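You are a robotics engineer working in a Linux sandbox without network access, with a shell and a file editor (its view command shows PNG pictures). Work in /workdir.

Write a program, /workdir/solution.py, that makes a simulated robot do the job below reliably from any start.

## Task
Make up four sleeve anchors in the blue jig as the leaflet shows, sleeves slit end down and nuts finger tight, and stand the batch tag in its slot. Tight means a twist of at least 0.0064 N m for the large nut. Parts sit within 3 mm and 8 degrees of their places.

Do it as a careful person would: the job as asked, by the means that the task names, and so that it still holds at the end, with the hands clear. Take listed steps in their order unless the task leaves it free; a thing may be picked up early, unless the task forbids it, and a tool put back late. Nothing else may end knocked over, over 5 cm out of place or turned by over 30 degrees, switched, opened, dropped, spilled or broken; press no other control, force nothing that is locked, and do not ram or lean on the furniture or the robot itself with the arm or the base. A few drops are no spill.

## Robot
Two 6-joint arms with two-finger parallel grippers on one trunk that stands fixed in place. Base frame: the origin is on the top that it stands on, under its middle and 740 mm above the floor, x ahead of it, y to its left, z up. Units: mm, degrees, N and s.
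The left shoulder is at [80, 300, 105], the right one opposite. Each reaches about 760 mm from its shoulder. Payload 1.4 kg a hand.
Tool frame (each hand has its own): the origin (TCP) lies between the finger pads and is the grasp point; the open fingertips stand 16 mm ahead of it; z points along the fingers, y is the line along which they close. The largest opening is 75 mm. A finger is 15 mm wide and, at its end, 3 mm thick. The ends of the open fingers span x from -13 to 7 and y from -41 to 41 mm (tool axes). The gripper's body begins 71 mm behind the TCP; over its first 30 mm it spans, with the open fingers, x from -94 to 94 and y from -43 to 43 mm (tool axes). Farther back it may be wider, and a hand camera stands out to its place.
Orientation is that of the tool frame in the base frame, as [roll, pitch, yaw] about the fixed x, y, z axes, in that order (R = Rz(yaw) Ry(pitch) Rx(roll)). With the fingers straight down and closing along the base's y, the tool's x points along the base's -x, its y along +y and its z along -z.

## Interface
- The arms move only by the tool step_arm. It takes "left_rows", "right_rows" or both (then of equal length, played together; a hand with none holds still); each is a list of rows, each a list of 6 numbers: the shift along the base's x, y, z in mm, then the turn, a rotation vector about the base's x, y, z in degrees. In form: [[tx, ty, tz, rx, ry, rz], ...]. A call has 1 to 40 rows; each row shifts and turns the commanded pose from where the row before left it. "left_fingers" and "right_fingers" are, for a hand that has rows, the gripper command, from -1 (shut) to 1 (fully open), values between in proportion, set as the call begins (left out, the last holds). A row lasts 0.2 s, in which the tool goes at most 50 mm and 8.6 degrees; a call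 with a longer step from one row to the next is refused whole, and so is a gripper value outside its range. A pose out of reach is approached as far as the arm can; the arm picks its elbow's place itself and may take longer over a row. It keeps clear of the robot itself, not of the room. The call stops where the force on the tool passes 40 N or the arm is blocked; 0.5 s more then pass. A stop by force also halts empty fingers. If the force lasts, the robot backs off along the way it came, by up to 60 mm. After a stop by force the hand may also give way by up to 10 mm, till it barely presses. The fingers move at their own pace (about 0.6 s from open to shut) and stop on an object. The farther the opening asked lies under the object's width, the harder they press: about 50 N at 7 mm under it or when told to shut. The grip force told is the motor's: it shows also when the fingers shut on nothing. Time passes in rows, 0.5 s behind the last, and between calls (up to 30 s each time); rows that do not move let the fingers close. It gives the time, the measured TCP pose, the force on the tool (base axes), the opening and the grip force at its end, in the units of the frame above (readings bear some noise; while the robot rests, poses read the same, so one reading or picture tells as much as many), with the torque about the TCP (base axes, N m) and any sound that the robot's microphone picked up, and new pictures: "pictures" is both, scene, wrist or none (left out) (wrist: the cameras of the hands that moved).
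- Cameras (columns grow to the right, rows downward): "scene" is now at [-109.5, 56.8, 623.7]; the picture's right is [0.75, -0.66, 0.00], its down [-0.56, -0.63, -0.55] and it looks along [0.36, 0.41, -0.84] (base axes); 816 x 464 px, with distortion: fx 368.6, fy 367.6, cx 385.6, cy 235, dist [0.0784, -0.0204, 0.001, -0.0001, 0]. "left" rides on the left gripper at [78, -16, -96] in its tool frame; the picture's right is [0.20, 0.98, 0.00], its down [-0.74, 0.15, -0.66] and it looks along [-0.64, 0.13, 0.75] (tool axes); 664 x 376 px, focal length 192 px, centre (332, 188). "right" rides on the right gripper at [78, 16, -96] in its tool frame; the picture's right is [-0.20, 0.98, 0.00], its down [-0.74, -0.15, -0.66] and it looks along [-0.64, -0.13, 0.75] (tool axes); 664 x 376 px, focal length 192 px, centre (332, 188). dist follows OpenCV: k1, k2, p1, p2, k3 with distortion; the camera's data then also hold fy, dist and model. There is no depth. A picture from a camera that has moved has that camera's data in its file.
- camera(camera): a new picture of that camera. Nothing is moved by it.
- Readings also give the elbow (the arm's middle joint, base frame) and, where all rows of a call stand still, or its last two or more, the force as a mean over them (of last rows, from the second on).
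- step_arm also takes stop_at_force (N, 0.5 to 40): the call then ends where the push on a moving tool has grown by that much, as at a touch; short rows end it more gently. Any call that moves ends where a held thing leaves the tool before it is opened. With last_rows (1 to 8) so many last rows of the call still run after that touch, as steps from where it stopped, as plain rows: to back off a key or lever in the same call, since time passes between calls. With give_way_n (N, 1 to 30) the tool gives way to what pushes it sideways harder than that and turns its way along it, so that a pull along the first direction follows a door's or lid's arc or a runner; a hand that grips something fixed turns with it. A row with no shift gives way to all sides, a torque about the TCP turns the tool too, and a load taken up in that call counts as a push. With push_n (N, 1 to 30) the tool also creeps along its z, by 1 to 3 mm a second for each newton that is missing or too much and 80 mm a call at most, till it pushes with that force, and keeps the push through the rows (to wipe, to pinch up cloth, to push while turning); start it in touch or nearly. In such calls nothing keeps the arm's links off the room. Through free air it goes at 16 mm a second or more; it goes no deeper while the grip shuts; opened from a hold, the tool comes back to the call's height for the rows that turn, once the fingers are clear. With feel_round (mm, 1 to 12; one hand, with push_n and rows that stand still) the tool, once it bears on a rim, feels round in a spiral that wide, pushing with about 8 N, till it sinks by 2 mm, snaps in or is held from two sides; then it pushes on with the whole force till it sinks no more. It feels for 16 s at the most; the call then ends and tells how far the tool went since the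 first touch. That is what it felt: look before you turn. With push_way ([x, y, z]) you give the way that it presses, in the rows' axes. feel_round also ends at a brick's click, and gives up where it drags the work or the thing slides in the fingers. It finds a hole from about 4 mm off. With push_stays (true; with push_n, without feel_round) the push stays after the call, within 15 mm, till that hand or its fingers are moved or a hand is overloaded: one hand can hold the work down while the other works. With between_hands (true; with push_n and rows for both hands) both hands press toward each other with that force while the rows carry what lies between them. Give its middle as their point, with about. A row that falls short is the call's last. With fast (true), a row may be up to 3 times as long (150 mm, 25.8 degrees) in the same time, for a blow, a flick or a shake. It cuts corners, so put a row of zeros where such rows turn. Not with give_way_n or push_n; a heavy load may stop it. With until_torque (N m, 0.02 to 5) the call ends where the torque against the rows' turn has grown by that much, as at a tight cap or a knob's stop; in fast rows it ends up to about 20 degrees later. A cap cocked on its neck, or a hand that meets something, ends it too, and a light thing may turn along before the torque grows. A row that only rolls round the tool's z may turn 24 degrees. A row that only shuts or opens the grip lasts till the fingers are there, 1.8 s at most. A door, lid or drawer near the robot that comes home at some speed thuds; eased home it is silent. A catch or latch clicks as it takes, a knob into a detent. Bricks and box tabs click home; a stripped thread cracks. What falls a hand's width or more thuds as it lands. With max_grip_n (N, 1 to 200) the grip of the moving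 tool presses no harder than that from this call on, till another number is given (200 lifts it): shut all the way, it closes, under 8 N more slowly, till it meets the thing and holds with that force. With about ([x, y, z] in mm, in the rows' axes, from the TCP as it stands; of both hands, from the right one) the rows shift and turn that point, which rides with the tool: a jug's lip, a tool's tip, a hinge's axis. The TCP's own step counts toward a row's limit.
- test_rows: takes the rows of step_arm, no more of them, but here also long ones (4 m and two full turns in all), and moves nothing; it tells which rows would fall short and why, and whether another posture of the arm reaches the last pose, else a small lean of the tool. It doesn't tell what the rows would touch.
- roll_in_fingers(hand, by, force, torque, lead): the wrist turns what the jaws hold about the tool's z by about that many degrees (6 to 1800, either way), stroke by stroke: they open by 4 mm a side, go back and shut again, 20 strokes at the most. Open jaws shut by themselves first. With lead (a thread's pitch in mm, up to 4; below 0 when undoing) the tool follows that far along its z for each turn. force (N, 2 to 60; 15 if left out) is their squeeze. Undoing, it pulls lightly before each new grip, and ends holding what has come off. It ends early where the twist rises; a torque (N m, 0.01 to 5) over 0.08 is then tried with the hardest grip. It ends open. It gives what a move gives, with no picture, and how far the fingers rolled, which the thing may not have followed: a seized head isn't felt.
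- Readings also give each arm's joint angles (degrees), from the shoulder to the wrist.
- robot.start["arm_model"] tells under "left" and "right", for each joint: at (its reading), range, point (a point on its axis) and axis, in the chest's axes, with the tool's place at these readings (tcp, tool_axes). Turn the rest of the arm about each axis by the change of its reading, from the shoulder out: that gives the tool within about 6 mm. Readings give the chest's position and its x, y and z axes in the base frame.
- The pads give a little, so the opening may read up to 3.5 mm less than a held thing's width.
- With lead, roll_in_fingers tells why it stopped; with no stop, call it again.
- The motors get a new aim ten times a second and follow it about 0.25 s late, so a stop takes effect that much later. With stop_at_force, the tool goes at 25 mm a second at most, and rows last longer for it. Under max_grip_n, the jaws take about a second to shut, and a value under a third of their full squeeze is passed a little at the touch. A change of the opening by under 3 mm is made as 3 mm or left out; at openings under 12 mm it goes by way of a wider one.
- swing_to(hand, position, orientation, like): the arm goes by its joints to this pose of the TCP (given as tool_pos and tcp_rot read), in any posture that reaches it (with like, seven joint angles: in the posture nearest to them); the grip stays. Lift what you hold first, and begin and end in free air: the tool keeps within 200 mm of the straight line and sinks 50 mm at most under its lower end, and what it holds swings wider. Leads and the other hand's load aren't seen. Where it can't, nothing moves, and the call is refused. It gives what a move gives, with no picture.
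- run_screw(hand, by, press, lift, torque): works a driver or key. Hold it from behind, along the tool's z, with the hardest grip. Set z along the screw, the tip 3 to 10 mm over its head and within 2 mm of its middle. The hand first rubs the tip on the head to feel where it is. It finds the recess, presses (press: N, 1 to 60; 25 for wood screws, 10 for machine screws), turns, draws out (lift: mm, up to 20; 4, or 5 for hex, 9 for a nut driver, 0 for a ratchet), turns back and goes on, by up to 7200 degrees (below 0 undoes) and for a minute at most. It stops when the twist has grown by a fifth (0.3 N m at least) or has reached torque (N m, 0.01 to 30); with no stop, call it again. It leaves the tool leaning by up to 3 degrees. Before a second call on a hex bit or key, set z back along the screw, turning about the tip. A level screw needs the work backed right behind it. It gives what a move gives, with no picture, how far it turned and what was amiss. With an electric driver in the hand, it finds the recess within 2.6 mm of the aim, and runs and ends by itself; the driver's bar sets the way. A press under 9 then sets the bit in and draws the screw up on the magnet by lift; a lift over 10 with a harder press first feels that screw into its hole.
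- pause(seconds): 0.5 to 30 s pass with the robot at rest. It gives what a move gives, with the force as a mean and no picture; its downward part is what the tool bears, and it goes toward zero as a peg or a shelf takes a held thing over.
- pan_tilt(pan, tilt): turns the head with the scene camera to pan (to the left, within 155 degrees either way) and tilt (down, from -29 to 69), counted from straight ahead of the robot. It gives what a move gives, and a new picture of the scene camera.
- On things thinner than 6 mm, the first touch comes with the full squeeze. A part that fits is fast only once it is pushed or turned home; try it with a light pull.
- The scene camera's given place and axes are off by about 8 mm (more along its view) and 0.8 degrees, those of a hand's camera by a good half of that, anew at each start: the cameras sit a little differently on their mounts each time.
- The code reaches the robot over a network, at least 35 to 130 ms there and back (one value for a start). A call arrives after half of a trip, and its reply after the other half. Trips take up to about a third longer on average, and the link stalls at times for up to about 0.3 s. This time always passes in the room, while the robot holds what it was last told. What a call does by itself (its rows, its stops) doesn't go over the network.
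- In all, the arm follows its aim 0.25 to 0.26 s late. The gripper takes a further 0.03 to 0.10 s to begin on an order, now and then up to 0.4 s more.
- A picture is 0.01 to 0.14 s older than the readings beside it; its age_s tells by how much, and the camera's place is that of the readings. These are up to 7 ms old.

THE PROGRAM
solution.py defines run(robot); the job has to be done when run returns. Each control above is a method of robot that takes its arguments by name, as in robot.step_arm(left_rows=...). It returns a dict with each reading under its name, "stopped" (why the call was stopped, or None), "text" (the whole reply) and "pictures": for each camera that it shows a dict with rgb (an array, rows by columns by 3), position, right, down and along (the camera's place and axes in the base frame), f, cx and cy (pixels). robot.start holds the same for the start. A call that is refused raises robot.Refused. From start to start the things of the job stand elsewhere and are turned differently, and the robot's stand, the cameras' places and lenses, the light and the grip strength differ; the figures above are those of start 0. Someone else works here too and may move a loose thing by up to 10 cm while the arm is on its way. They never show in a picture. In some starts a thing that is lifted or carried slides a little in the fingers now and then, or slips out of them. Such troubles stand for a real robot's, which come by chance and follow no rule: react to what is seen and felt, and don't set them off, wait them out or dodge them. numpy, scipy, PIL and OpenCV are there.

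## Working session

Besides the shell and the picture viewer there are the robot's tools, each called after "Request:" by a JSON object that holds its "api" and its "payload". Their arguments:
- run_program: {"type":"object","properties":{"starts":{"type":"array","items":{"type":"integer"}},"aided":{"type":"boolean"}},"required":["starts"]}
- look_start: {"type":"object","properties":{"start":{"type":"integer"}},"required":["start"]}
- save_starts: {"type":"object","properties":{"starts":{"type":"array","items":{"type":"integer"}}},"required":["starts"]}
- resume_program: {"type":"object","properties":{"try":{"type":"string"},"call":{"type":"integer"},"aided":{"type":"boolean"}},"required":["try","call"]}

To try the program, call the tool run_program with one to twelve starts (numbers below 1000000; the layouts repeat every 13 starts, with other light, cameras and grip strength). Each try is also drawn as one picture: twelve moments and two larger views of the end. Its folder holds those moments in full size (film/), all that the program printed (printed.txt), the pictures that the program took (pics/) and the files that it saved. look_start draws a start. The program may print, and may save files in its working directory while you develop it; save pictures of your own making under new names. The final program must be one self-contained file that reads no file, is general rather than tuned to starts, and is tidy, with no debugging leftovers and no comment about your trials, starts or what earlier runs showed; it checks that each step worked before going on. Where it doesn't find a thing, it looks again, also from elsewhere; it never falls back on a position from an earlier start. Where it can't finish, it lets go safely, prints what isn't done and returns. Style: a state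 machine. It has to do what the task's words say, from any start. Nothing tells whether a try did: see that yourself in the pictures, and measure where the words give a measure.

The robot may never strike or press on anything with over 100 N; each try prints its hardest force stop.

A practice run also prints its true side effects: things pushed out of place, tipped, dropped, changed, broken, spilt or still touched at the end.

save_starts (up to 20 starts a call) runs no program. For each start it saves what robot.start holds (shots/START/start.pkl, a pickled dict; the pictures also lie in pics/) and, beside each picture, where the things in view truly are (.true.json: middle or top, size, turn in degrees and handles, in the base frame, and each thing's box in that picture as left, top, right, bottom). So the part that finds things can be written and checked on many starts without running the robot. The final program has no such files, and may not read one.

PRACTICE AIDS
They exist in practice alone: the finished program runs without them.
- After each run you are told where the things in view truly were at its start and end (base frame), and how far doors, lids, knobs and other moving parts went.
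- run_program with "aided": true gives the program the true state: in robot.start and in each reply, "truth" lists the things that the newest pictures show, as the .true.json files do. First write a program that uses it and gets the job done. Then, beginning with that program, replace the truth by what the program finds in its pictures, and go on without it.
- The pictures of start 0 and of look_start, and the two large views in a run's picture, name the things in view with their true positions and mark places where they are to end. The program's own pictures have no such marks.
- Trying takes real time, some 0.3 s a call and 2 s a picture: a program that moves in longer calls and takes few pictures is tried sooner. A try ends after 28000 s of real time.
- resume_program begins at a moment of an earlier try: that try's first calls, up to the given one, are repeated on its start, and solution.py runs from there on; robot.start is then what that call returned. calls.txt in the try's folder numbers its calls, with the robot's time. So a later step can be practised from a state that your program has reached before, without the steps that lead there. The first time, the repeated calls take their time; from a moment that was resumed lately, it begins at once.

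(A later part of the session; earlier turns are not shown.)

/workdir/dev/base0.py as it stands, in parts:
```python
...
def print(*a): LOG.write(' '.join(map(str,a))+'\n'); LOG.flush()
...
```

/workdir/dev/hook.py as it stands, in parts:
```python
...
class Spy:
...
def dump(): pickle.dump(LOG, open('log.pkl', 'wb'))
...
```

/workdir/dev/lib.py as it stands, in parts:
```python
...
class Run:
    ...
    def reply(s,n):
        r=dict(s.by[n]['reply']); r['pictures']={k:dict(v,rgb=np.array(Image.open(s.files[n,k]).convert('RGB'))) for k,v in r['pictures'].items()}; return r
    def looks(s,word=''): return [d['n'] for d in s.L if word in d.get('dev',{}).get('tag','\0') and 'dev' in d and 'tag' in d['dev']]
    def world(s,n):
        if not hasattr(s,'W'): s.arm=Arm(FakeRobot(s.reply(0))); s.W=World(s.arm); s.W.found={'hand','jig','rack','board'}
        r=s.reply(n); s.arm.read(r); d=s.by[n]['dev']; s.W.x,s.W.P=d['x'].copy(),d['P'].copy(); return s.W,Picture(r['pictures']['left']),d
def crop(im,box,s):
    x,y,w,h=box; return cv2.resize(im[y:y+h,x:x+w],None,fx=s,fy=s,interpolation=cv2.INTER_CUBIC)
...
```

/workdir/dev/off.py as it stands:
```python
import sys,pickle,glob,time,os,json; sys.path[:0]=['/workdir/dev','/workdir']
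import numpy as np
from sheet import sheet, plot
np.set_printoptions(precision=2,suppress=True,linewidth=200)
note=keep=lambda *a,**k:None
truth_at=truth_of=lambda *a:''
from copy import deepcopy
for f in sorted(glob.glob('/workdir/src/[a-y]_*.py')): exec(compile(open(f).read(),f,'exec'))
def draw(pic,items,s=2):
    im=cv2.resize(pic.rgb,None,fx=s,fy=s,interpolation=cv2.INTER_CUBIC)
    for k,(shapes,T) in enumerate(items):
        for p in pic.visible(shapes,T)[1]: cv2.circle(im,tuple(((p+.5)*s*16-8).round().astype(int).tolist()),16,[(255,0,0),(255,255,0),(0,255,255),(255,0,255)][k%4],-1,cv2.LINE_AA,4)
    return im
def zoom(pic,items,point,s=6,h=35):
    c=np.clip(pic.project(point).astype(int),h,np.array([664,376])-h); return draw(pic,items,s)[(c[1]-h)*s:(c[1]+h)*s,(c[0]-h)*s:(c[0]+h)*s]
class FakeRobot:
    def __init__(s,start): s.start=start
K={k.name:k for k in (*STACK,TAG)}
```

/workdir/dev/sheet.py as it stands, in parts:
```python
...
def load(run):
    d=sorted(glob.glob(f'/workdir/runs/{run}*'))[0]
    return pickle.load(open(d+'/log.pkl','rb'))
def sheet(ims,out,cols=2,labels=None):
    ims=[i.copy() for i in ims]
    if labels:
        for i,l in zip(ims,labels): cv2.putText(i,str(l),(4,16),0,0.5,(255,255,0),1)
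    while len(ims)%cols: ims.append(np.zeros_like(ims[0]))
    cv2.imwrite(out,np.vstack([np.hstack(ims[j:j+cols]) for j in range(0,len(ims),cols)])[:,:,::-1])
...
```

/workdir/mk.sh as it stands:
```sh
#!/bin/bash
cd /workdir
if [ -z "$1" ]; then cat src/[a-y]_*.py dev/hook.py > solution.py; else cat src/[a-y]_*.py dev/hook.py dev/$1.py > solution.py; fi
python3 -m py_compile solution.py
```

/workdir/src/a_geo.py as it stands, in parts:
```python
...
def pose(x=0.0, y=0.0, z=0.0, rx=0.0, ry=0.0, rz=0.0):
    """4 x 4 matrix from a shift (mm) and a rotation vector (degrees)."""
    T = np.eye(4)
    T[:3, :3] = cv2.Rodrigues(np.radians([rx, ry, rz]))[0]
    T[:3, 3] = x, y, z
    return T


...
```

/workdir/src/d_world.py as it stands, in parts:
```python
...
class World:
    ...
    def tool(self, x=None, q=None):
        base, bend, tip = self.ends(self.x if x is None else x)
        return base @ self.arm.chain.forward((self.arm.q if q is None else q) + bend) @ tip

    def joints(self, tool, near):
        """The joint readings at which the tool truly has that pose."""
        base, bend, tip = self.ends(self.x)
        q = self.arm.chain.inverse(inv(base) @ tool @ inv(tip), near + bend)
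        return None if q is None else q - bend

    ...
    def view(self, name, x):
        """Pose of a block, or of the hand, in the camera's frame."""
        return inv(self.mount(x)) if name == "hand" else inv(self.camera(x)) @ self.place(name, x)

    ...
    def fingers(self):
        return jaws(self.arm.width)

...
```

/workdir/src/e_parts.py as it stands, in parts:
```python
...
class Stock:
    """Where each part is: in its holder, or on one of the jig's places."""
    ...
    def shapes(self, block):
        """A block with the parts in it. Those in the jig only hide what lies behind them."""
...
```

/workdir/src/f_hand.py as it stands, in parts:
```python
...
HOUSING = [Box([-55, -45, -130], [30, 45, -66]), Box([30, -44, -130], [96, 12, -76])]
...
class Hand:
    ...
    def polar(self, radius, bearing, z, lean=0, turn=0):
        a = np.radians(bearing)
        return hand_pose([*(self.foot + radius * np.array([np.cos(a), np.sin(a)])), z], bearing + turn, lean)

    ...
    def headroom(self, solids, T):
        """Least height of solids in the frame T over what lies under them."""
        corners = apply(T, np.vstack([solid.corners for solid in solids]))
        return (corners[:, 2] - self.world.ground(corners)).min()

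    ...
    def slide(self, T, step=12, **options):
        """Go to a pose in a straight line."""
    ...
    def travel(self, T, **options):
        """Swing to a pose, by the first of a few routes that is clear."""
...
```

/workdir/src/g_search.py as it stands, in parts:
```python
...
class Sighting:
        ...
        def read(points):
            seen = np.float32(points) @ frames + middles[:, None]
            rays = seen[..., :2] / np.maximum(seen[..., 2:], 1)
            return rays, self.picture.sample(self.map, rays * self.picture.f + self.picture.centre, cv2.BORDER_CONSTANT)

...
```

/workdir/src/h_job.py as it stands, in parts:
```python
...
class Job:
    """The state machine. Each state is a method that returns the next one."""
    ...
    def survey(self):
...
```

Request:
{"api": "run_program", "payload": {"starts": [39,43,45,49], "aided": true}}

```text
start 39: the program ran to its end; ended at 966 s after 475 calls; force stops 0; side effects: none; picture: runs/025_start39/film.png
truly, at the start (base frame, mm): long anchor bolt middle [305.0, 93.0, 58.0], turned 114.0 degrees; long slit sleeve middle [329.0, 38.0, 46.0], turned 124.0 degrees; large washer middle [297.0, 581.0, 24.0], turned 92.0 degrees; long anchor bolt middle [254.0, 70.0, 58.0], turned 114.0 degrees; long slit sleeve middle [278.0, 15.0, 46.0], turned 89.0 degrees; large washer middle [241.0, 578.0, 24.0], turned 92.0 degrees; long anchor bolt middle [203.0, 47.0, 58.0], turned 114.0 degrees; long slit sleeve middle [227.0, -8.0, 46.0], turned 149.0 degrees; large washer middle [185.0, 576.0, 24.0], turned 92.0 degrees; long anchor bolt middle [151.0, 24.0, 58.0], turned 114.0 degrees; long slit sleeve middle [176.0, -31.0, 46.0], turned 114.0 degrees; large washer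 middle [129.0, 574.0, 24.0], turned 92.0 degrees; batch tag middle [70.0, 599.0, 42.0], turned 92.0 degrees; large nut middle [295.0, 637.0, 19.0], turned 92.0 degrees; large nut middle [239.0, 634.0, 19.0], turned 105.0 degrees; large nut middle [183.0, 632.0, 19.0], turned 118.0 degrees
truly, at the end (base frame, mm): 
Stopping: the bolt is out of reach.
Stopping: the bolt is out of reach.
Stopping: the nut is out of reach.
Stopping: the tag is out of reach.
Stopping: no tag is left.
Not done: the tag at 151 mm along the jig.

start 43: the program ran to its end; ended at 339 s after 418 calls; force stops 0; side effects: none; picture: runs/025_start43/film.png
truly, at the start (base frame, mm): long anchor bolt middle [317.0, -90.0, 58.0], turned 81.0 degrees; long slit sleeve middle [308.0, -149.0, 46.0], turned 91.0 degrees; large washer middle [293.0, 465.0, 24.0], turned 89.0 degrees; long anchor bolt middle [262.0, -81.0, 58.0], turned 81.0 degrees; long slit sleeve middle [252.0, -140.0, 46.0], turned 56.0 degrees; long anchor bolt middle [207.0, -71.0, 58.0], turned 81.0 degrees; long slit sleeve middle [197.0, -131.0, 46.0], turned 116.0 degrees; large washer middle [181.0, 468.0, 24.0], turned 89.0 degrees; long anchor bolt middle [152.0, -62.0, 58.0], turned 81.0 degrees; long slit sleeve middle [142.0, -122.0, 46.0], turned 81.0 degrees; large washer middle [125.0, 469.0, 24.0], turned 89.0 degrees; batch tag middle [68.0, 499.0, 42.0], turned 89.0 degrees; large nut middle [294.0, 521.0, 19.0], turned 89.0 degrees; large nut middle [238.0, 523.0, 19.0], turned 102.0 degrees; large nut middle [182.0, 524.0, 19.0], turned 115.0 degrees; large nut middle [126.0, 525.0, 19.0], turned 128.0 degrees
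truly, at the end (base frame, mm): long anchor bolt middle [317.0, -90.0, 58.0], turned 81.0 degrees; long slit sleeve middle [308.0, -149.0, 46.0], turned 91.0 degrees; large washer middle [293.0, 465.0, 24.0], turned 89.0 degrees; long anchor bolt middle [262.0, -81.0, 58.0], turned 81.0 degrees; long slit sleeve middle [252.0, -140.0, 46.0], turned 56.0 degrees; large washer middle [237.0, 467.0, 24.0], turned 89.0 degrees; long anchor bolt middle [66.0, -16.0, 7.0], turned -146.0 degrees; long slit sleeve middle [197.0, -131.0, 46.0], turned 116.0 degrees; long anchor bolt middle [165.0, 187.0, 58.0], turned -172.0 degrees; long slit sleeve middle [142.0, -122.0, 46.0], turned 81.0 degrees; large washer middle [125.0, 469.0, 24.0], turned 89.0 degrees; batch tag middle [68.0, 499.0, 42.0], turned 89.0 degrees; large nut middle [294.0, 521.0, 19.0], turned 89.0 degrees; large nut middle [182.0, 524.0, 19.0], turned 115.0 degrees; large nut middle [126.0, 525.0, 19.0], turned 128.0 degrees; drilled bolt holder middle [230.0, -106.0, 17.0], turned 81.0 degrees
Stopping: the bolt is out of reach.
Stopping: the bolt is out of reach.
Not done: the bolt at -28 mm along the jig.
Not done: the sleeve at 28 mm along the jig.
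Not done: the sleeve at -28 mm along the jig.
Not done: the washer at 28 mm along the jig.
Not done: the washer at -28 mm along the jig.
Not done: the nut at 28 mm along the jig.
Not done: the nut at -28 mm along the jig.
Not done: the tag at 151 mm along the jig.

start 45: the program ran to its end; ended at 1114 s after 426 calls; force stops 0; side effects: none; picture: runs/025_start45/film.png
truly, at the start (base frame, mm): long anchor bolt middle [287.0, -99.0, 58.0], turned 72.0 degrees; long slit sleeve middle [269.0, -157.0, 46.0], turned 82.0 degrees; long anchor bolt middle [234.0, -82.0, 58.0], turned 72.0 degrees; long slit sleeve middle [215.0, -139.0, 46.0], turned 47.0 degrees; large washer middle [195.0, 447.0, 24.0], turned 85.0 degrees; long anchor bolt middle [180.0, -65.0, 58.0], turned 72.0 degrees; long slit sleeve middle [162.0, -122.0, 46.0], turned 107.0 degrees; large washer middle [140.0, 453.0, 24.0], turned 85.0 degrees; long anchor bolt middle [127.0, -48.0, 58.0], turned 72.0 degrees; long slit sleeve middle [109.0, -105.0, 46.0], turned 72.0 degrees; large washer middle [84.0, 458.0, 24.0], turned 85.0 degrees; batch tag middle [29.0, 491.0, 42.0], turned 85.0 degrees; large nut middle [256.0, 498.0, 19.0], turned 85.0 degrees; large nut middle [201.0, 503.0, 19.0], turned 98.0 degrees; large nut middle [145.0, 508.0, 19.0], turned 111.0 degrees; large nut middle [89.0, 514.0, 19.0], turned 124.0 degrees
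truly, at the end (base frame, mm): long anchor bolt middle [215.0, 182.0, 58.0], turned 136.0 degrees; long slit sleeve middle [269.0, -156.0, 46.0], turned 82.0 degrees; large washer middle [251.0, 442.0, 24.0], turned 85.0 degrees; long anchor bolt middle [180.0, 51.0, 7.0], turned -84.0 degrees; long slit sleeve middle [215.0, -139.0, 46.0], turned 47.0 degrees; large washer middle [195.0, 447.0, 24.0], turned 85.0 degrees; long anchor bolt middle [214.0, 238.0, 58.0], turned 162.0 degrees; long slit sleeve middle [162.0, -121.0, 46.0], turned 115.0 degrees; large washer middle [140.0, 453.0, 24.0], turned 85.0 degrees; long anchor bolt middle [324.0, 515.0, 7.0], turned -49.0 degrees; long slit sleeve middle [60.0, -167.0, 8.0], turned 41.0 degrees; large washer middle [84.0, 458.0, 24.0], turned 85.0 degrees; batch tag middle [29.0, 491.0, 42.0], turned 85.0 degrees; large nut middle [256.0, 498.0, 19.0], turned 85.0 degrees; large nut middle [201.0, 503.0, 19.0], turned 98.0 degrees; large nut middle [145.0, 508.0, 19.0], turned 111.0 degrees
Stopping: the bolt could not be fitted.
Stopping: the bolt is out of reach.
Stopping: the sleeve could not be fitted.
Stopping: the sleeve could not be fitted.
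Not done: the sleeve at 28 mm along the jig.
Not done: the sleeve at -28 mm along the jig.
Not done: the washer at 28 mm along the jig.
Not done: the washer at -28 mm along the jig.
Not done: the nut at 28 mm along the jig.
Not done: the nut at -28 mm along the jig.
Not done: the tag at 151 mm along the jig.

start 49: the program ran to its end; ended at 1151 s after 464 calls; force stops 0; side effects: none; picture: runs/025_start49/film.png
truly, at the start (base frame, mm): long anchor bolt middle [318.0, 127.0, 58.0], turned 87.0 degrees; long slit sleeve middle [315.0, 67.0, 46.0], turned 97.0 degrees; large washer middle [314.0, 673.0, 24.0], turned 116.0 degrees; long anchor bolt middle [262.0, 130.0, 58.0], turned 87.0 degrees; long slit sleeve middle [259.0, 70.0, 46.0], turned 62.0 degrees; large washer middle [263.0, 648.0, 24.0], turned 116.0 degrees; long anchor bolt middle [206.0, 133.0, 58.0], turned 87.0 degrees; long slit sleeve middle [203.0, 74.0, 46.0], turned 122.0 degrees; large washer middle [213.0, 624.0, 24.0], turned 116.0 degrees; long anchor bolt middle [150.0, 137.0, 58.0], turned 87.0 degrees; long slit sleeve middle [147.0, 77.0, 46.0], turned 87.0 degrees; large washer middle [163.0, 599.0, 24.0], turned 116.0 degrees; batch tag middle [98.0, 599.0, 42.0], turned 116.0 degrees; large nut middle [289.0, 723.0, 19.0], turned 116.0 degrees; large nut middle [239.0, 699.0, 19.0], turned 129.0 degrees; large nut middle [189.0, 674.0, 19.0], turned 142.0 degrees
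truly, at the end (base frame, mm): long anchor bolt middle [318.0, 127.0, 58.0], turned 87.0 degrees; long slit sleeve middle [215.0, 282.0, 57.0], turned 153.0 degrees; large washer middle [314.0, 673.0, 24.0], turned 116.0 degrees; long anchor bolt middle [215.0, 282.0, 58.0], turned 147.0 degrees; long slit sleeve middle [259.0, 71.0, 46.0], turned 70.0 degrees; long anchor bolt middle [215.0, 338.0, 58.0], turned 101.0 degrees; long slit sleeve middle [215.0, 338.0, 57.0], turned 145.0 degrees; large washer middle [213.0, 624.0, 24.0], turned 116.0 degrees; long anchor bolt middle [306.0, 335.0, 7.0], turned 25.0 degrees; long slit sleeve middle [147.0, 76.0, 46.0], turned 78.0 degrees; large washer middle [163.0, 599.0, 24.0], turned 116.0 degrees; batch tag middle [98.0, 599.0, 42.0], turned 116.0 degrees; large nut middle [239.0, 699.0, 19.0], turned 129.0 degrees; large nut middle [189.0, 674.0, 19.0], turned 142.0 degrees; large nut middle [138.0, 650.0, 19.0], turned 155.0 degrees; red box middle [215.0, -280.0, 21.0], turned -176.0 degrees
Stopping: the bolt could not be fitted.
Stopping: the sleeve is out of reach.
Stopping: the sleeve is out of reach.
Stopping: the sleeve is out of reach.
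Not done: the sleeve at -28 mm along the jig.
Not done: the washer at 28 mm along the jig.
Not done: the washer at -28 mm along the jig.
Not done: the nut at 28 mm along the jig.
Not done: the nut at -28 mm along the jig.
Not done: the tag at 151 mm along the jig.
```

```bash
cd /workdir && cat > dev/st.sh <<'E'
#!/bin/bash
for d in "$@"; do echo "== $d"; grep -E "^DROP |examine|truth \[|likeliest|slit|GIVEUP|STOPPED|BAD|locate|inspect|REFIT|HOP|seated|^LOST|grip lean" $d/dev.txt | sed 's/  */ /g; s/settled//; s/support/s/' | awk '/^DROP /{on=1} /grip lean/{if(!on)next} {print} /inspect 0.[5-9]/{on=0}' | cut -c1-${W:-150} | head -${N:-60}; done
E
chmod +x dev/st.sh; N=75 dev/st.sh runs/025_start39;  N=30 dev/st.sh runs/025_start45
```

```text
== runs/025_start39
DROP bolt jig [199.82 337.41 60.69]
LOST bolt (0, 28) t 56.90
 inspect 0.06/79 [-0. 0.04 11.49 -0. -0.01 0. ] 
 inspect 0.08/79 [ 0.18 -0.06 -1.93 0.02 0.06 -0. ] 
 inspect 0.14/79 [ 0. 0.19 -1.95 -0.07 -0.04 0. ] 
 likeliest [191.02 545.44 3.01] 93.30 1.03
 examine [194.66 550.08 31. ] axis [1. 0.04 0.04]  False s 0.10 ['0.20/83', '0.20/88', '0.35/110']
 truth []
 likeliest [285.68 -14.71 7.08] 94.61 0.77
 examine [258.39 10.63 40.55] axis [-0.93 -0.38 -0. ]  True s 0.21 ['0.32/83', '0.16/110', '0.17/101']
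 truth []
 likeliest [216.14 545.14 2.75] 93.66 0.97
 examine [208.33 584.13 36.85] axis [ 0.54 0.77 -0.35]  False s 0.09 ['0.34/46', '0.45/32', '0.32/85']
 truth []
 likeliest [ 93.72 377.13 36.21] 16.57 0.43
 examine [ 93.26 337.73 6.65] axis [-0.12 0.99 -0. ]  True s 0.18 ['0.42/93', '0.40/83', '0.22/111']
 truth []
 likeliest [231.75 68.95 36.3 ] 88.38 0.94
 examine [249.7 72.59 29.86] axis [-0.92 -0.39 0.02]  False s 0.27 ['0.39/109', '0.52/105', '0.32/119']
 truth [([254.0, 70.0, 58.0], 114.0, 0)]
GIVEUP the bolt is out of reach
 grip lean 20 turn 0.00 r 288.88 at [-0. 0. 68.]
 seated 9.05 8
 inspect 0.71/79 [-0.13 0.29 2.35 -0.17 -0.02 -0. ] ('TRUTH', [215.0, 338.0, 58.0], 157.0, 0)
DROP bolt lift [239.02 70.83 92.89]
LOST bolt (0, -28) t 335.20
 likeliest [237.34 15.15 33.75] 82.76 1.52
 examine [245.5 22.58 40.4 ] axis [ 0.15 -0.99 0. ]  True s 0.39 ['0.54/112', '0.60/93', '0.58/110']
 truth [([259.0, 25.0, 40.0], -172.0, 90)]
GIVEUP the bolt is out of reach
 grip lean 20 turn 0.00 r 312.32 at [ 0. 0. 68.]
 seated 7.91 8
 inspect 0.78/80 [-0.19 0.15 1.01 0.03 0.06 0. ] ('TRUTH', [215.0, 282.0, 58.0], -170.0, 0)
DROP sleeve jig [202.18 336.34 135.52]
LOST sleeve (0, 28) t 447.90
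 inspect 0.72/70 [-0.02 -0.05 0.94 0.01 -0.03 0. ] ('TRUTH', [215.0, 338.0, 57.0], -140.0, 0)
DROP sleeve jig [200.38 280.37 136.69]
LOST sleeve (0, -28) t 484.80
 inspect 0.58/69 [ 0.19 -0.2 0.97 0.08 0.07 0. ] ('TRUTH', [215.0, 282.0, 57.0], -162.0, 0)
DROP washer way [235.8 449.57 133.36]
LOST washer (0, 28) t 513.80
 likeliest [240.15 441.4 1.3 ] 7.64 1.84
 examine [239.41 440.99 1.8 ] axis [-0. 0. 1.]  True s 0.51 ['0.79/51', '0.65/50', '0.78/51']
 truth [([252.0, 443.0, 1.0], 49.0, 0)]
 grip lean 8 turn -19.74 r 228.26 at [ 0. -0. 16.57]
 locate 0.73/50 [ 0.4 0.11 -0.05 -0.01 0.01 0. ] ('TRUTH', [252.0, 443.0, 1.0], 49.0, 0)
 locate 0.56/50 [ 0.16 -0.14 -0.03 -0. 0.01 -0. ] ('TRUTH', [252.0, 443.0, 1.0], 49.0, 0)
 seated 96.26 95
 inspect 0.77/38 [-0.07 -0.04 2.42 -0. 0. 0. ] ('TRUTH', [215.0, 338.0, 96.0], 36.0, 0)
DROP washer jig [201.68 276.92 135.92]
LOST washer (0, -28) t 605.30
 inspect 0.26/40 [ 0. -0.14 5.49 0.01 -0. -0. ] 
 inspect 0.30/41 [ 0.26 -0.01 8.6 0.01 0.01 -0. ] 
 inspect 0.27/39 [ 0.06 0.09 11.55 -0. 0. 0. ] 
 likeliest [204.36 203.17 35.02] 4.14 1.96
 examine [204.09 203.3 36.42] axis [-0. -0. 1.]  True s 0.54 ['0.73/51', '0.81/50', '0.76/50']
 truth [([218.0, 206.0, 35.0], 77.0, 180)]
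 grip lean 0 turn -0.22 r 173.62 at [ 0. 0. 16.33]
 locate 0.80/51 [ 0.03 0.44 -0.04 -0. 0.01 -0. ] ('TRUTH', [218.0, 206.0, 35.0], 77.0, 180)
 locate 0.63/50 [-0.61 -0.1 -0.04 -0.01 -0. -0. ] ('TRUTH', [218.0, 206.0, 35.0], 77.0, 180)
 seated 95.62 95
 inspect 0.73/40 [-0.14 -0.12 0.96 0. -0. -0. ] ('TRUTH', [214.0, 282.0, 96.0], 104.0, 180)
 locate 0.68/75 [ 0.2 0.33 0.12 -0.02 0.02 9.8 ] 
 locate 0.57/77 [-0. 0.13 -0. -0.01 0.01 0.22] 
 locate 0.53/76 [ 0.2 -0.38 0.03 0.01 0.01 5.03] 
DROP nut jig [201.47 333.59 132.23]
LOST nut (0, 28) t 707.30
 inspect 0.34/75 [ 0.25 -0.46 -2.09 0.02 0.01 0.22] 
 inspect 0.31/76 [ 0. -0.12 -0.49 0. 0.01 0.17] 
 inspect 0.31/76 [ 0.29 0.01 -0.45 0.01 0.02 30.07] 
 likeliest [201.9 302.01 38.74] 6.62 1.91
 examine [201.68 302.36 40.28] axis [ 0. -0. 1.]  True s 0.42 ['0.26/77', '0.61/75', '0.69/77']
 truth []
GIVEUP the nut is out of reach
 grip lean 0 turn 20.72 r 349.62 at [ 0. 0. 17.5]
== runs/025_start45
DROP bolt way [257.46 115.06 91.22]
LOST bolt (0, 28) t 59.00
 likeliest [243.2 -48.2 10.76] 87.05 0.99
 examine [275.28 -67.08 9.99] axis [-0.91 0.35 -0.22]  False s 0.14 ['0.31/111', '0.25/106', '0.11/102']
 truth []
 likeliest [264.3 -62.98 3.72] 88.19 1.05
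 examine [275.67 -66.84 11.08] axis [-0.91 0.35 -0.22]  False s 0.12 ['0.22/110', '0.16/97', '0.10/95']
 truth []
 likeliest [ 284.41 -114.65 33.48] 82.41 0.89
 examine [ 289.12 -130.1 41.54] axis [-0.35 -0.94 0. ]  True s 0.10 ['0.48/112', '0.10/114', '0.36/108']
 truth [([287.0, -99.0, 58.0], 72.0, 0)]
 likeliest [208.72 424.85 26.49] 71.72 0.41
 examine [164.25 433.05 15.25] axis [ 1. -0.08 -0. ]  False s 0.17 ['0.32/111', '0.30/112', '0.36/87']
 truth []
STOPPED out of reach
 likeliest [237.65 -47.8 9.04] 85.27 1.01
 examine [270.07 -64.43 6.72] axis [-0.96 0.29 0. ]  True s 0.14 ['0.36/109', '0.14/108', '0.29/95']
 truth []
 likeliest [271.76 -65.5 12.03] 81.03 0.90
 examine [ 284.37 -116.12 40.78] axis [ 0.39 0.92 -0. ]  True s 0.15 ['0.21/112', '0.23/111', '0.75/8']
 truth []
 likeliest [ 281.62 -114.54 35.86] 78.20 1.19
 examine [ 302.5 -129.59 31.25] axis [-0.32 -0.95 0. ]  False s 0.15 ['0.45/111', '0.36/115', '0.32/110']
 truth [([287.0, -99.0, 58.0], 72.0, 0)]
 likeliest [193.25 -69.35 49.53] 72.67 0.36
 truth []
STOPPED out of reach
 likeliest [239.79 -49.82 8.53] 86.68 0.89
 examine [261.58 -61.84 6.49] axis [ 0.95 -0.3 0. ]  True s 0.12 ['0.31/111', '0.16/110', '0.27/64']
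 truth []
```

```bash
cd /workdir && N=200 W=130 dev/st.sh runs/025_start49 runs/025_start43 | grep -vE "truth \[\]|likeliest|s 0\.[01]|s -0" | head -48; N=300 W=130 dev/st.sh runs/025_start45 | grep -vE "truth \[\]|likeliest|s 0\.[01]|s -0" | tail -n +5 | uniq | head -40; N=300 W=130 dev/st.sh runs/025_start39 | tail -12
```

```text
== runs/025_start49
DROP bolt jig [220.36 337.96 62.17]
LOST bolt (0, 28) t 59.80
 inspect 0.10/80 [ 0.13 -0.05 -0.38 0.02 0.08 -0. ] 
 inspect 0.13/79 [ 0.15 0.07 13.07 -0.02 0.09 -0. ] 
 inspect 0.12/79 [ 0.11 -0.12 2.49 0.03 0.05 -0. ] 
 examine [313.56 331.15 7.5 ] axis [ 0.4 -0.91 -0. ]  True s 0.50 ['0.57/99', '0.51/109', '0.48/88']
 truth [([306.0, 334.0, 7.0], 25.0, 91)]
 grip lean 45 turn -69.41 r 261.34 at [-7.86 0.07 67.97]
 locate 0.14/110 [-0.18 -0.53 -0.19 -0. -0. 0. ] ('TRUTH', [303.0, 332.0, 7.0], 24.0, 91)
 examine [310.28 328.99 7.38] axis [ 0.4 -0.91 -0. ]  True s 0.58 ['0.56/100', '0.55/110', '0.49/98']
 truth [([303.0, 332.0, 7.0], 24.0, 91)]
 grip lean 45 turn -68.96 r 257.95 at [-7.95 0.08 67.99]
 locate 0.42/110 [-1.07 -0.97 -0.02 -0.04 -0.03 0. ] ('TRUTH', [303.0, 332.0, 7.0], 24.0, 91)
 locate 0.40/110 [-1.24 -1.04 -0.16 -0.02 -0.02 0. ] ('TRUTH', [303.0, 332.0, 7.0], 24.0, 91)
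 BAD WIDTH 0.00
 examine [310.18 329.11 7.03] axis [ 0.41 -0.91 0. ]  True s 0.57 ['0.61/99', '0.49/109', '0.52/99']
 truth [([303.0, 332.0, 7.0], 25.0, 91)]
 grip lean 45 turn -68.54 r 258.00 at [-8.26 0.08 68.02]
 locate 0.47/110 [-0.29 -0.54 -0.34 0.02 0.03 0. ] ('TRUTH', [303.0, 332.0, 7.0], 25.0, 91)
 locate 0.49/110 [-0.14 0.1 -0.43 -0. 0.03 0. ] ('TRUTH', [303.0, 332.0, 7.0], 25.0, 91)
 BAD WIDTH 0.00
 examine [309.45 330.93 6.95] axis [ 0.43 -0.9 0. ]  True s 0.56 ['0.66/101', '0.42/108', '0.35/103']
 truth [([303.0, 332.0, 7.0], 25.0, 91)]
 grip lean 45 turn -68.00 r 257.65 at [-8.36 0.06 68.01]
 locate 0.45/110 [ 1.23 -0.4 0.45 0.07 0.03 0. ] ('TRUTH', [303.0, 332.0, 7.0], 25.0, 91)
 locate 0.45/110 [ 0.55 0.2 0.07 0.13 0.02 -0. ] ('TRUTH', [303.0, 332.0, 7.0], 25.0, 91)
 BAD WIDTH 0.00
 examine [310.31 329.19 6.97] axis [ 0.41 -0.91 0. ]  True s 0.56 ['0.59/98', '0.47/108', '0.53/91']
 truth [([303.0, 333.0, 7.0], 24.0, 91)]
 grip lean 45 turn -68.55 r 258.13 at [-8.34 0.08 68.01]
 locate 0.48/110 [-0.46 -0.62 -0.39 -0.04 -0.01 0. ] ('TRUTH', [303.0, 333.0, 7.0], 24.0, 91)
 locate 0.47/110 [ 0.3 -0.2 -0.34 -0.02 0.05 0. ] ('TRUTH', [303.0, 333.0, 7.0], 24.0, 91)
 BAD WIDTH 0.00
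 examine [310.21 329.08 7.1 ] axis [ 0.41 -0.91 0. ]  True s 0.52 ['0.63/100', '0.48/108', '0.50/94']
 truth [([303.0, 333.0, 7.0], 24.0, 91)]
 grip lean 45 turn -68.45 r 258.05 at [-8.2 0.08 68.01]
 locate 0.49/110 [-0.02 -0.55 -0.53 -0.04 0. 0. ] ('TRUTH', [303.0, 333.0, 7.0], 24.0, 91)
 locate 0.50/110 [-0.06 0.07 -0.39 -0.02 0.03 0. ] ('TRUTH', [303.0, 333.0, 7.0], 24.0, 91)
 BAD WIDTH 0.00
 examine [310.78 330.08 7.49] axis [ 0.41 -0.91 -0. ]  True s 0.56 ['0.59/102', '0.48/111', '0.54/101']
 truth [([303.0, 333.0, 7.0], 25.0, 91)]
 grip lean 45 turn -69.11 r 258.54 at [-7.84 0.08 67.99]
 locate 0.49/110 [ 0.32 -0.86 -0.42 -0.1 0.01 0. ] ('TRUTH', [303.0, 333.0, 7.0], 25.0, 91)
 locate 0.51/110 [ 0.75 -0.03 -0.35 -0.04 0.03 0. ] ('TRUTH', [303.0, 333.0, 7.0], 25.0, 91)
 BAD WIDTH 0.00
 examine [310.33 331.33 6.79] axis [ 0.43 -0.9 0. ]  True s 0.57 ['0.68/102', '0.46/108', '0.33/104']
 truth [([303.0, 333.0, 7.0], 25.0, 91)]
STOPPED out of reach
 truth [([287.0, -99.0, 58.0], 72.0, 0)]
STOPPED out of reach
 truth [([287.0, -99.0, 58.0], 72.0, 0)]
STOPPED out of reach
STOPPED row 1 steps farther than a row can; nothing moved
GIVEUP the bolt could not be fitted
 grip lean 20 turn 0.00 r 383.70 at [-0. 0. 68.]
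 seated 8.36 8
 inspect 0.79/79 [-0.04 0.01 1.01 0.1 0.09 0. ] ('TRUTH', [214.0, 238.0, 58.0], 162.0, 0)
DROP bolt way [279.28 15.97 117.18]
LOST bolt (0, -28) t 675.70
 truth [([287.0, -99.0, 58.0], 72.0, 0)]
STOPPED row 1 steps farther than a row can; nothing moved
 examine [185.24 54.45 6.93] axis [-0.97 -0.22 -0. ]  True s 0.62 ['0.62/84', '0.60/102', '0.54/94']
 truth [([180.0, 51.0, 7.0], -84.0, 91)]
GIVEUP the bolt is out of reach
 grip lean 20 turn 0.00 r 459.08 at [ 0. 0. 68.]
 seated 8.80 8
 inspect 0.81/79 [ 0.25 -0.23 1.14 0.2 0.15 0. ] ('TRUTH', [215.0, 182.0, 58.0], 136.0, 0)
STOPPED stopped in row 7 (left hand): the force on the tool changed by as much as was asked; the commanded pose now lies on the ro
DROP sleeve lift [114.93 -97.58 103.33]
LOST sleeve (0, 28) t 912.20
STOPPED out of reach
GIVEUP the sleeve could not be fitted
 grip lean 20 turn 0.00 r 432.89 at [ 0. 0. 46.]
STOPPED stopped in row 9 (left hand): the force on the tool changed by as much as was asked; the commanded pose now lies on the ro
 grip lean 20 turn 0.00 r 432.79 at [ 0. 0. 46.]
STOPPED stopped in row 10 (left hand): the force on the tool changed by as much as was asked; the commanded pose now lies on the r
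 grip lean 20 turn 0.00 r 432.78 at [-0. 0. 46.]
STOPPED stopped in row 10 (left hand): the force on the tool changed by as much as was asked; the commanded pose now lies on the r
 grip lean 20 turn 0.00 r 432.83 at [ 0. 0. 46.]
STOPPED stopped in row 9 (left hand): the force on the tool changed by as much as was asked; the commanded pose now lies on the ro
 grip lean 20 turn 0.00 r 432.46 at [ 0. 0. 46.]
STOPPED stopped in row 10 (left hand): the force on the tool changed by as much as was asked; the commanded pose now lies on the r
 grip lean 20 turn 0.00 r 432.66 at [ 0. -0. 46.]
STOPPED stopped in row 9 (left hand): the force on the tool changed by as much as was asked; the commanded pose now lies on the ro
 grip lean 20 turn 0.00 r 432.84 at [ 0. 0. 46.]
STOPPED stopped in row 10 (left hand): the force on the tool changed by as much as was asked; the commanded pose now lies on the r
 grip lean 20 turn 0.00 r 432.84 at [-0. 0. 46.]
 locate 0.68/77 [-0.21 0.05 -0.01 -0. -0.01 0.51] ('TRUTH', [237.0, 633.0, 19.0], 103.0, 0)
 grip lean 0 turn 7.18 r 371.42 at [ 0. 0. 17.5]
 locate 0.70/77 [-0.31 0.23 -0.03 -0.01 -0. 0.54] ('TRUTH', [237.0, 633.0, 19.0], 103.0, 0)
 locate 0.59/76 [ 0.44 -0.12 0.05 -0. 0.01 4.75] ('TRUTH', [237.0, 633.0, 19.0], 103.0, 0)
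 inspect 0.57/75 [ 0.13 -0.24 10.1 0.02 -0.01 39.69] ('TRUTH', [215.0, 282.0, 112.0], -67.0, 0)
DROP tag way [118.35 584.55 98.1 ]
LOST tag (np.float64(-10.1), np.float64(150.55)) t 924.20
 likeliest [ 92.24 635.12 13.66] 92.19 1.52
 examine [ 90.35 633.46 14.64] axis [-0.07 1. 0.01]  False s 0.50 ['0.74/68', '0.92/68', '0.88/68']
 truth [([102.0, 633.0, 15.0], 5.0, 90)]
GIVEUP the tag is out of reach
GIVEUP no tag is left
```

```bash
cd /workdir && grep -m1 -B12 -A2 "BAD WIDTH" runs/025_start49/dev.txt | cut -c1-150 | sed 's/  */ /g'; grep -m1 -B9 "STOPPED stopped in row 9" runs/025_start45/dev.txt | cut -c1-150| sed 's/  */ /g'; grep -m1 -B5 "steps farther" runs/025_start45/dev.txt | cut -c1-250| sed 's/  */ /g'; grep -m2 -B3 "STOPPED out of" runs/025_start45/dev.txt | cut -c1-250| sed 's/  */ /g'; grep -c HEAL runs/025*/dev.txt; grep -E "^DROP |examine.*s.*0\.[3-9]. \[|GIVEUP|truth \[\(" runs/025_start49/dev.txt | tail -8 | cut -c1-150| sed 's/  */ /g'
cat > dev/t29.py <<'E'
exec(open('/workdir/dev/lib.py').read())
ims=[]
R=Run('025_start49')
for n in R.looks('bolt around')[1:3]:
    W,pic,d=R.world(n); ims.append(crop(draw(pic,[(W.fingers(),W.view('hand',W.x))],1),(212,60,240,240),2))
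R=Run('025_start45')
for n in R.looks('sleeve above')[1:2]:
    W,pic,d=R.world(n); st=Stock(); st.kept=d['kept']; ims.append(crop(draw(pic,[(st.shapes('rack'),W.view('rack',W.x))],1),(212,30,240,240),2))
sheet(ims,'/workdir/tmp/a.png',3)
E
python3 dev/t29.py
```

```text
 turn -46.00 room 8.00 r 165.72
 grip lean 45 turn -68.96 r 257.95 at [-7.95 0.08 67.99]
 travel legs 1 gap 20.52
 . 56 [317.41 310.1 47.49] F [-2.3 1.2 0. ] w 30.00 
 [56] bolt above: h84 jig 52/284 shift [ 0.16 0.38 -0.79]
 locate 0.42/110 [-1.07 -0.97 -0.02 -0.04 -0.03 0. ] ('TRUTH', [303.0, 332.0, 7.0], 24.0, 91)
TAKE bolt (0, 28) t 156.20
 . 57 [318.05 310.9 29.24] F [-1.2 0.5 6.4] w 29.90 
 . 58 [318.03 311.01 29.33] F [-0.2 -0.2 6.9] w 29.90 
 [58] bolt around: h71 jig 47/237 shift [ 0.3 0.31 -0.03]
 locate 0.40/110 [-1.24 -1.04 -0.16 -0.02 -0.02 0. ] ('TRUTH', [303.0, 332.0, 7.0], 24.0, 91)
 . 59 [317.93 312.5 30.18] F [ 0.4 -0.1 6.7] w 0.00 
 BAD WIDTH 0.00
 . 60 [325.54 314.13 31.87] F [3.1 0.5 7.8] w 29.60 
MISSING bolt (0, 28) t 162.60
 find rack (np.float64(0.48), 396) None [204.4 -98.71 342.45]
REACH sleeve (0, 28) t 971.50
 turn 42.00 room 5.00 r 169.08
 grip lean 20 turn 0.00 r 432.89 at [ 0. 0. 46.]
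 travel legs 1 gap 14.95
 . 353 [ 156.06 -118.42 134.81] F [-0.8 3.4 -1.2] w 31.00 
 [353] sleeve above: h93 rack 59/410 shift [ 0.61 0.08 -0.5 ]
TAKE sleeve (0, 28) t 974.70
 . 354 [ 159.7 -125.23 103.07] F [-0.2 0.6 -0.6] w 31.00 stopped in row 9 (left hand): the force on the tool changed by as much as was asked; 
STOPPED stopped in row 9 (left hand): the force on the tool changed by as much as was asked; the commanded pose now lies on the row's line, as far alo
 travel legs 1 gap 35.56
 . 144 [191.01 -57.54 153.83] F [-1.2 2.8 -2.3] w 30.10 
 [144] sight: h83 shift [-0. -0. 0.]
 travel legs 2 gap 18.95
 . 145 [189.41 53.1 200.59] F [-1.1 0.2 -1.5] w 30.10 
STOPPED row 1 steps farther than a row can; nothing moved
 [64] sight: h81 shift [-0. -0.01 -0.01]
 travel legs 1 gap 99.00
 . 65 [ 10.52 36.52 196.21] F [ 2.4 -2.6 4. ] w 29.80 ["left hand out of reach, approached as far as the arm can: row 4 (row 4: the arm would meet the robot's body; short by 4.0 mm and 1.0 degrees)"]
STOPPED out of reach
--
 [99] sight: h81 shift [-0. -0. -0.]
 travel legs 1 gap 99.00
 . 100 [ 6.1 27.06 204.05] F [ 2.5 -5.4 3.5] w 29.80 ["left hand out of reach, approached as far as the arm can: row 4 (row 4: the arm would meet the robot's body; short by 11.0 mm and 2.0 degrees)"]
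STOPPED out of reach
runs/025_start39/dev.txt:0
runs/025_start43/dev.txt:1
runs/025_start45/dev.txt:0
runs/025_start49/dev.txt:1
GIVEUP the sleeve is out of reach
DROP sleeve lift [263.62 69.06 107.76]
 truth [([315.0, 67.0, 46.0], 97.0, 0)]
 examine [314.61 321.23 7.35] axis [ 0.41 -0.91 -0. ] settled True support 0.43 ['0.44/104', '0.47/87', '0.39/91']
 examine [314.32 321.44 7.64] axis [-0.4 0.92 -0. ] settled True support 0.41 ['0.43/103', '0.46/86', '0.32/71']
GIVEUP the sleeve is out of reach
 examine [313.75 322.67 7.58] axis [-0.4 0.92 0. ] settled True support 0.42 ['0.39/103', '0.48/87', '0.32/90']
GIVEUP the sleeve is out of reach
```

View /workdir/tmp/a.png

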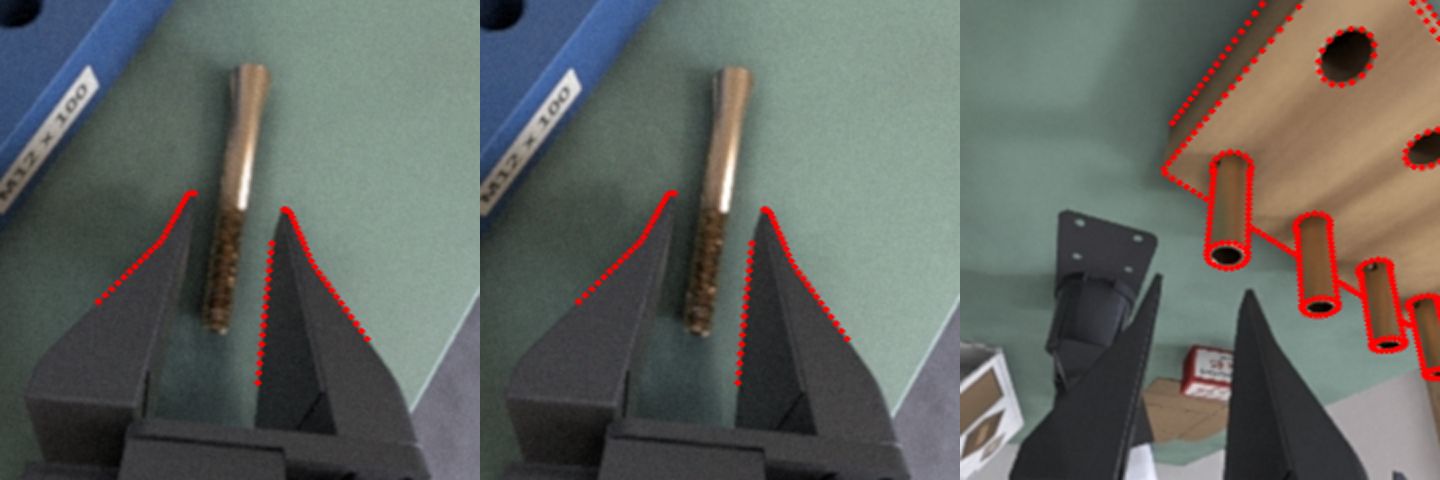

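```bash
cd /workdir && python3 - <<'E'
import pickle,glob
seen=set()
for f in glob.glob('runs/0*/log.pkl'):
    for d in pickle.load(open(f,'rb')):
        r=d['reply']; s=r.get('stopped')
        if s and s[25:70] not in seen and s.split(':')[1][:30] not in seen: seen.add(s.split(':')[1][:30]); print(f,d['n'],s)
E
cat > dev/x9.py <<'E'

def run(robot):
    robot=Spy(robot); J=Job(robot); hand=J.hand; arm=J.arm
    try:
        J.survey(); hand.travel(hand.polar(280,0,150,10),left_fingers=30/37.5-1)
        for lean in (0,-20,-30,-37,-45,-52,20,35,45):
            T=hand.polar(265,0,70,lean,-80)
            if hand.joints(T) is None: print(lean,'no'); continue
            hand.travel(T); zs=[]
            for z in range(56,0,-4):
                hand.slide(pose(z=z-70)@T,free=z>50,rest=0); zs.append(J.world.tool()[2,3])
                if zs[-1]>z+6: break
            print(lean,'contact %.1f'%zs[-1],'model %.1f'%(zs[-1]-hand.headroom(HOUSING+J.world.fingers(),J.world.tool())),arm.force,arm.reply['left_wrist_torque'],np.round(zs[-3:],1))
            hand.slide(T,free=False)
        hand.travel(hand.polar(300,0,120,0)); print('sag',arm.sag,'lag',arm.command-arm.q)
        for k in range(2):
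            r=arm.reply; before=np.array(r['left_tool_pos'])
            arm.read(robot.swing_to(hand='left',position=r['left_tool_pos'],orientation=r['left_tcp_rot'],like=r['left_joint angles'])); print('swing',np.array(arm.reply['left_tool_pos'])-before,arm.reply['time']-r['time'])
    finally: dump()
E
./mk.sh x9
```

```text
Traceback (most recent call last):
  File "<stdin>", line 5, in <module>
KeyError: 'reply'
```

Request:
{"api": "run_program", "payload": {"starts": [49]}}

```text
start 49: the program ran to its end; ended at 170 s after 135 calls; force stops 0; side effects: none; picture: runs/026_start49/film.png
truly, at the start (base frame, mm): long anchor bolt middle [318.0, 127.0, 58.0], turned 87.0 degrees; long slit sleeve middle [315.0, 67.0, 46.0], turned 97.0 degrees; large washer middle [314.0, 673.0, 24.0], turned 116.0 degrees; long anchor bolt middle [262.0, 130.0, 58.0], turned 87.0 degrees; long slit sleeve middle [259.0, 70.0, 46.0], turned 62.0 degrees; large washer middle [263.0, 648.0, 24.0], turned 116.0 degrees; long anchor bolt middle [206.0, 133.0, 58.0], turned 87.0 degrees; long slit sleeve middle [203.0, 74.0, 46.0], turned 122.0 degrees; large washer middle [213.0, 624.0, 24.0], turned 116.0 degrees; long anchor bolt middle [150.0, 137.0, 58.0], turned 87.0 degrees; long slit sleeve middle [147.0, 77.0, 46.0], turned 87.0 degrees; large washer middle [163.0, 599.0, 24.0], turned 116.0 degrees; batch tag middle [98.0, 599.0, 42.0], turned 116.0 degrees; large nut middle [289.0, 723.0, 19.0], turned 116.0 degrees; large nut middle [239.0, 699.0, 19.0], turned 129.0 degrees; large nut middle [189.0, 674.0, 19.0], turned 142.0 degrees
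truly, at the end (base frame, mm): long anchor bolt middle [318.0, 127.0, 58.0], turned 87.0 degrees; long slit sleeve middle [315.0, 67.0, 46.0], turned 97.0 degrees; large washer middle [314.0, 673.0, 24.0], turned 116.0 degrees; long anchor bolt middle [262.0, 130.0, 58.0], turned 87.0 degrees; long slit sleeve middle [259.0, 70.0, 46.0], turned 62.0 degrees; large washer middle [263.0, 648.0, 24.0], turned 116.0 degrees; long anchor bolt middle [206.0, 133.0, 58.0], turned 87.0 degrees; long slit sleeve middle [203.0, 74.0, 46.0], turned 122.0 degrees; large washer middle [213.0, 624.0, 24.0], turned 116.0 degrees; long anchor bolt middle [150.0, 137.0, 58.0], turned 87.0 degrees; long slit sleeve middle [147.0, 77.0, 46.0], turned 87.0 degrees; large washer middle [163.0, 599.0, 24.0], turned 116.0 degrees; batch tag middle [98.0, 599.0, 42.0], turned 116.0 degrees; large nut middle [289.0, 723.0, 19.0], turned 116.0 degrees; large nut middle [239.0, 699.0, 19.0], turned 129.0 degrees; large nut middle [189.0, 674.0, 19.0], turned 142.0 degrees
0 contact 17.0 model 16.0 [ 0.  -0.7 10. ] [-0.06, 0.18, 0.0] [17.2 17.3 17. ]
-20 contact 18.4 model 16.8 [ 1.5 -2.1  6.9] [-0.13, -0.06, -0.04] [19.9 18.4 18.4]
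-30 contact 18.4 model 16.4 [ 1.4 -2.   5.7] [-0.1, -0.02, -0.03] [19.8 18.4 18.4]
-37 contact 17.5 model 15.8 [-0.5 -3.1  7.1] [-0.11, 0.06, 0.07] [17.9 17.7 17.5]
-45 contact 28.6 model 14.9 [-1.9  1.6  7. ] [-0.75, -0.23, -0.08] [29.6 28.8 28.6]
-52 contact 40.5 model 17.9 [ 0.2 -0.3  6.7] [-0.79, -0.06, 0.19] [40.6 40.6 40.5]
20 contact 18.6 model 17.5 [-1.4  0.6  6.4] [-0.03, 0.13, -0.04] [20.7 18.7 18.6]
35 contact 17.5 model 17.1 [-2.2  2.7 10.4] [0.0, 0.12, -0.1] [17.9 17.7 17.5]
45 contact 16.2 model 16.2 [-0.6  1.   7.5] [0.03, 0.08, -0.1] [16.6 16.4 16.2]
sag [-0.01  0.35 -0.26  0.07  0.09  0.07] lag [ 0.18  0.58 -0.5   0.24  0.45  0.34]
swing [0.1 0.1 0. ] 0.8000000000000114
swing [0. 0. 0.] 0.8000000000000114
```

```bash
cd /workdir && python3 - <<'E'
exec(open('/workdir/dev/lib.py').read())
seen=set()
for f in glob.glob('runs/02*/log.pkl')+glob.glob('runs/019*/log.pkl'):
    for d in pickle.load(open(f,'rb')):
        s=d['reply'].get('stopped')
        if s and s.split(':')[1][:30] not in seen: seen.add(s.split(':')[1][:30]); print(f,d['n'],s)
R=Run('025_start45')
for d in R.L:
    if 'dev' in d and 'sag' in d['dev'] and (55<d['n']<75 or 96<d['n']<112 or 140<d['n']<152): print(d['n'],d['dev']['tag'],d['dev']['sag'])
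for n in (65,66,67,145): d=R.by[n]; print(n,len(d['kw']['left_rows']),np.array(d['kw']['left_rows'][0]),d['reply']['left_joint angles'],d['reply']['text'][-0:][:0])
E
```

```text
runs/022_start26/log.pkl 88 stopped in row 5 (left hand): the force on the tool changed by as much as was asked; the commanded pose now lies on the row's line, as far along as the tool got
runs/019_start4/log.pkl 129 stopped in row 6 (left hand): the held thing left the tool; the commanded pose is now the measured one
60 sight [ 0.18 -0.05  0.32 -0.22  0.18  0.28]
61 sight [ 0.35 -0.08  0.11 -0.3   0.15  0.33]
62 sight [ 0.47 -0.36  0.49 -0.4   0.    0.54]
63 sight [ 0.    0.15  0.01 -0.31 -0.02  0.05]
64 sight [-0.17  0.16 -0.   -0.36  0.03 -0.03]
67 sight [ 0.9  -0.22  0.2  -1.72  0.77  1.79]
68 sight [ 1.62 -0.19 -0.21 -1.54  1.37  2.93]
69 sight [ 1.38  0.56 -1.35 -1.54  1.39  2.46]
73 sight [ 0.99  3.07 -4.5   1.35  2.58  2.05]
74 sight [ 0.15  0.47 -1.33 -1.27  0.85  1.01]
97 sight [ 2.68 -1.76  0.96 -0.96  1.63  3.62]
98 sight [-0.09  0.68 -1.41 -0.99  1.16  0.83]
99 sight [-0.53  0.71 -0.92 -2.05  0.89  0.6 ]
102 sight [ 3.75  0.79 -2.14 -2.37  2.25  5.63]
103 sight [ 4.78  0.34 -2.03 -2.37  3.44  7.01]
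104 sight [ 3.8   1.37 -2.8  -2.56  3.45  5.61]
108 sight [  2.69   6.76 -10.35   4.21   5.11   4.85]
110 sight [ 1.88  2.05 -2.88 -2.82  3.23  3.66]
111 sight [ 0.23  1.9  -2.99 -2.87 -3.05  3.94]
144 sight [  4.69  10.01 -15.66   7.3    9.18   6.8 ]
148 sight [ 6.53  0.36 -3.57 -3.55  5.58  7.82]
149 sight [ 7.92 -0.92 -2.38 -3.53  5.67  9.65]
150 sight [ 5.32  1.17 -3.73 -3.7   5.96  6.94]
65 9 [-2.53 20.71 -9.88  3.33 -0.64 -1.05] [99.6, -7.4, 0.0, 94.2, 75.3, 88.0, 1.7] 
66 3 [0 0 0 0 0 0] [99.7, -7.4, 0.0, 94.2, 75.4, 88.1, 1.8] 
67 12 [26.95 -1.04 -2.36  0.94  0.02  6.07] [40.3, -6.2, 0.0, 95.5, 79.7, 86.5, 0.0] 
145 20 [-3.38  8.    3.3   0.91  0.96 -2.93] [62.9, -3.0, 0.0, 89.6, 77.3, 91.3, 3.7] 
```

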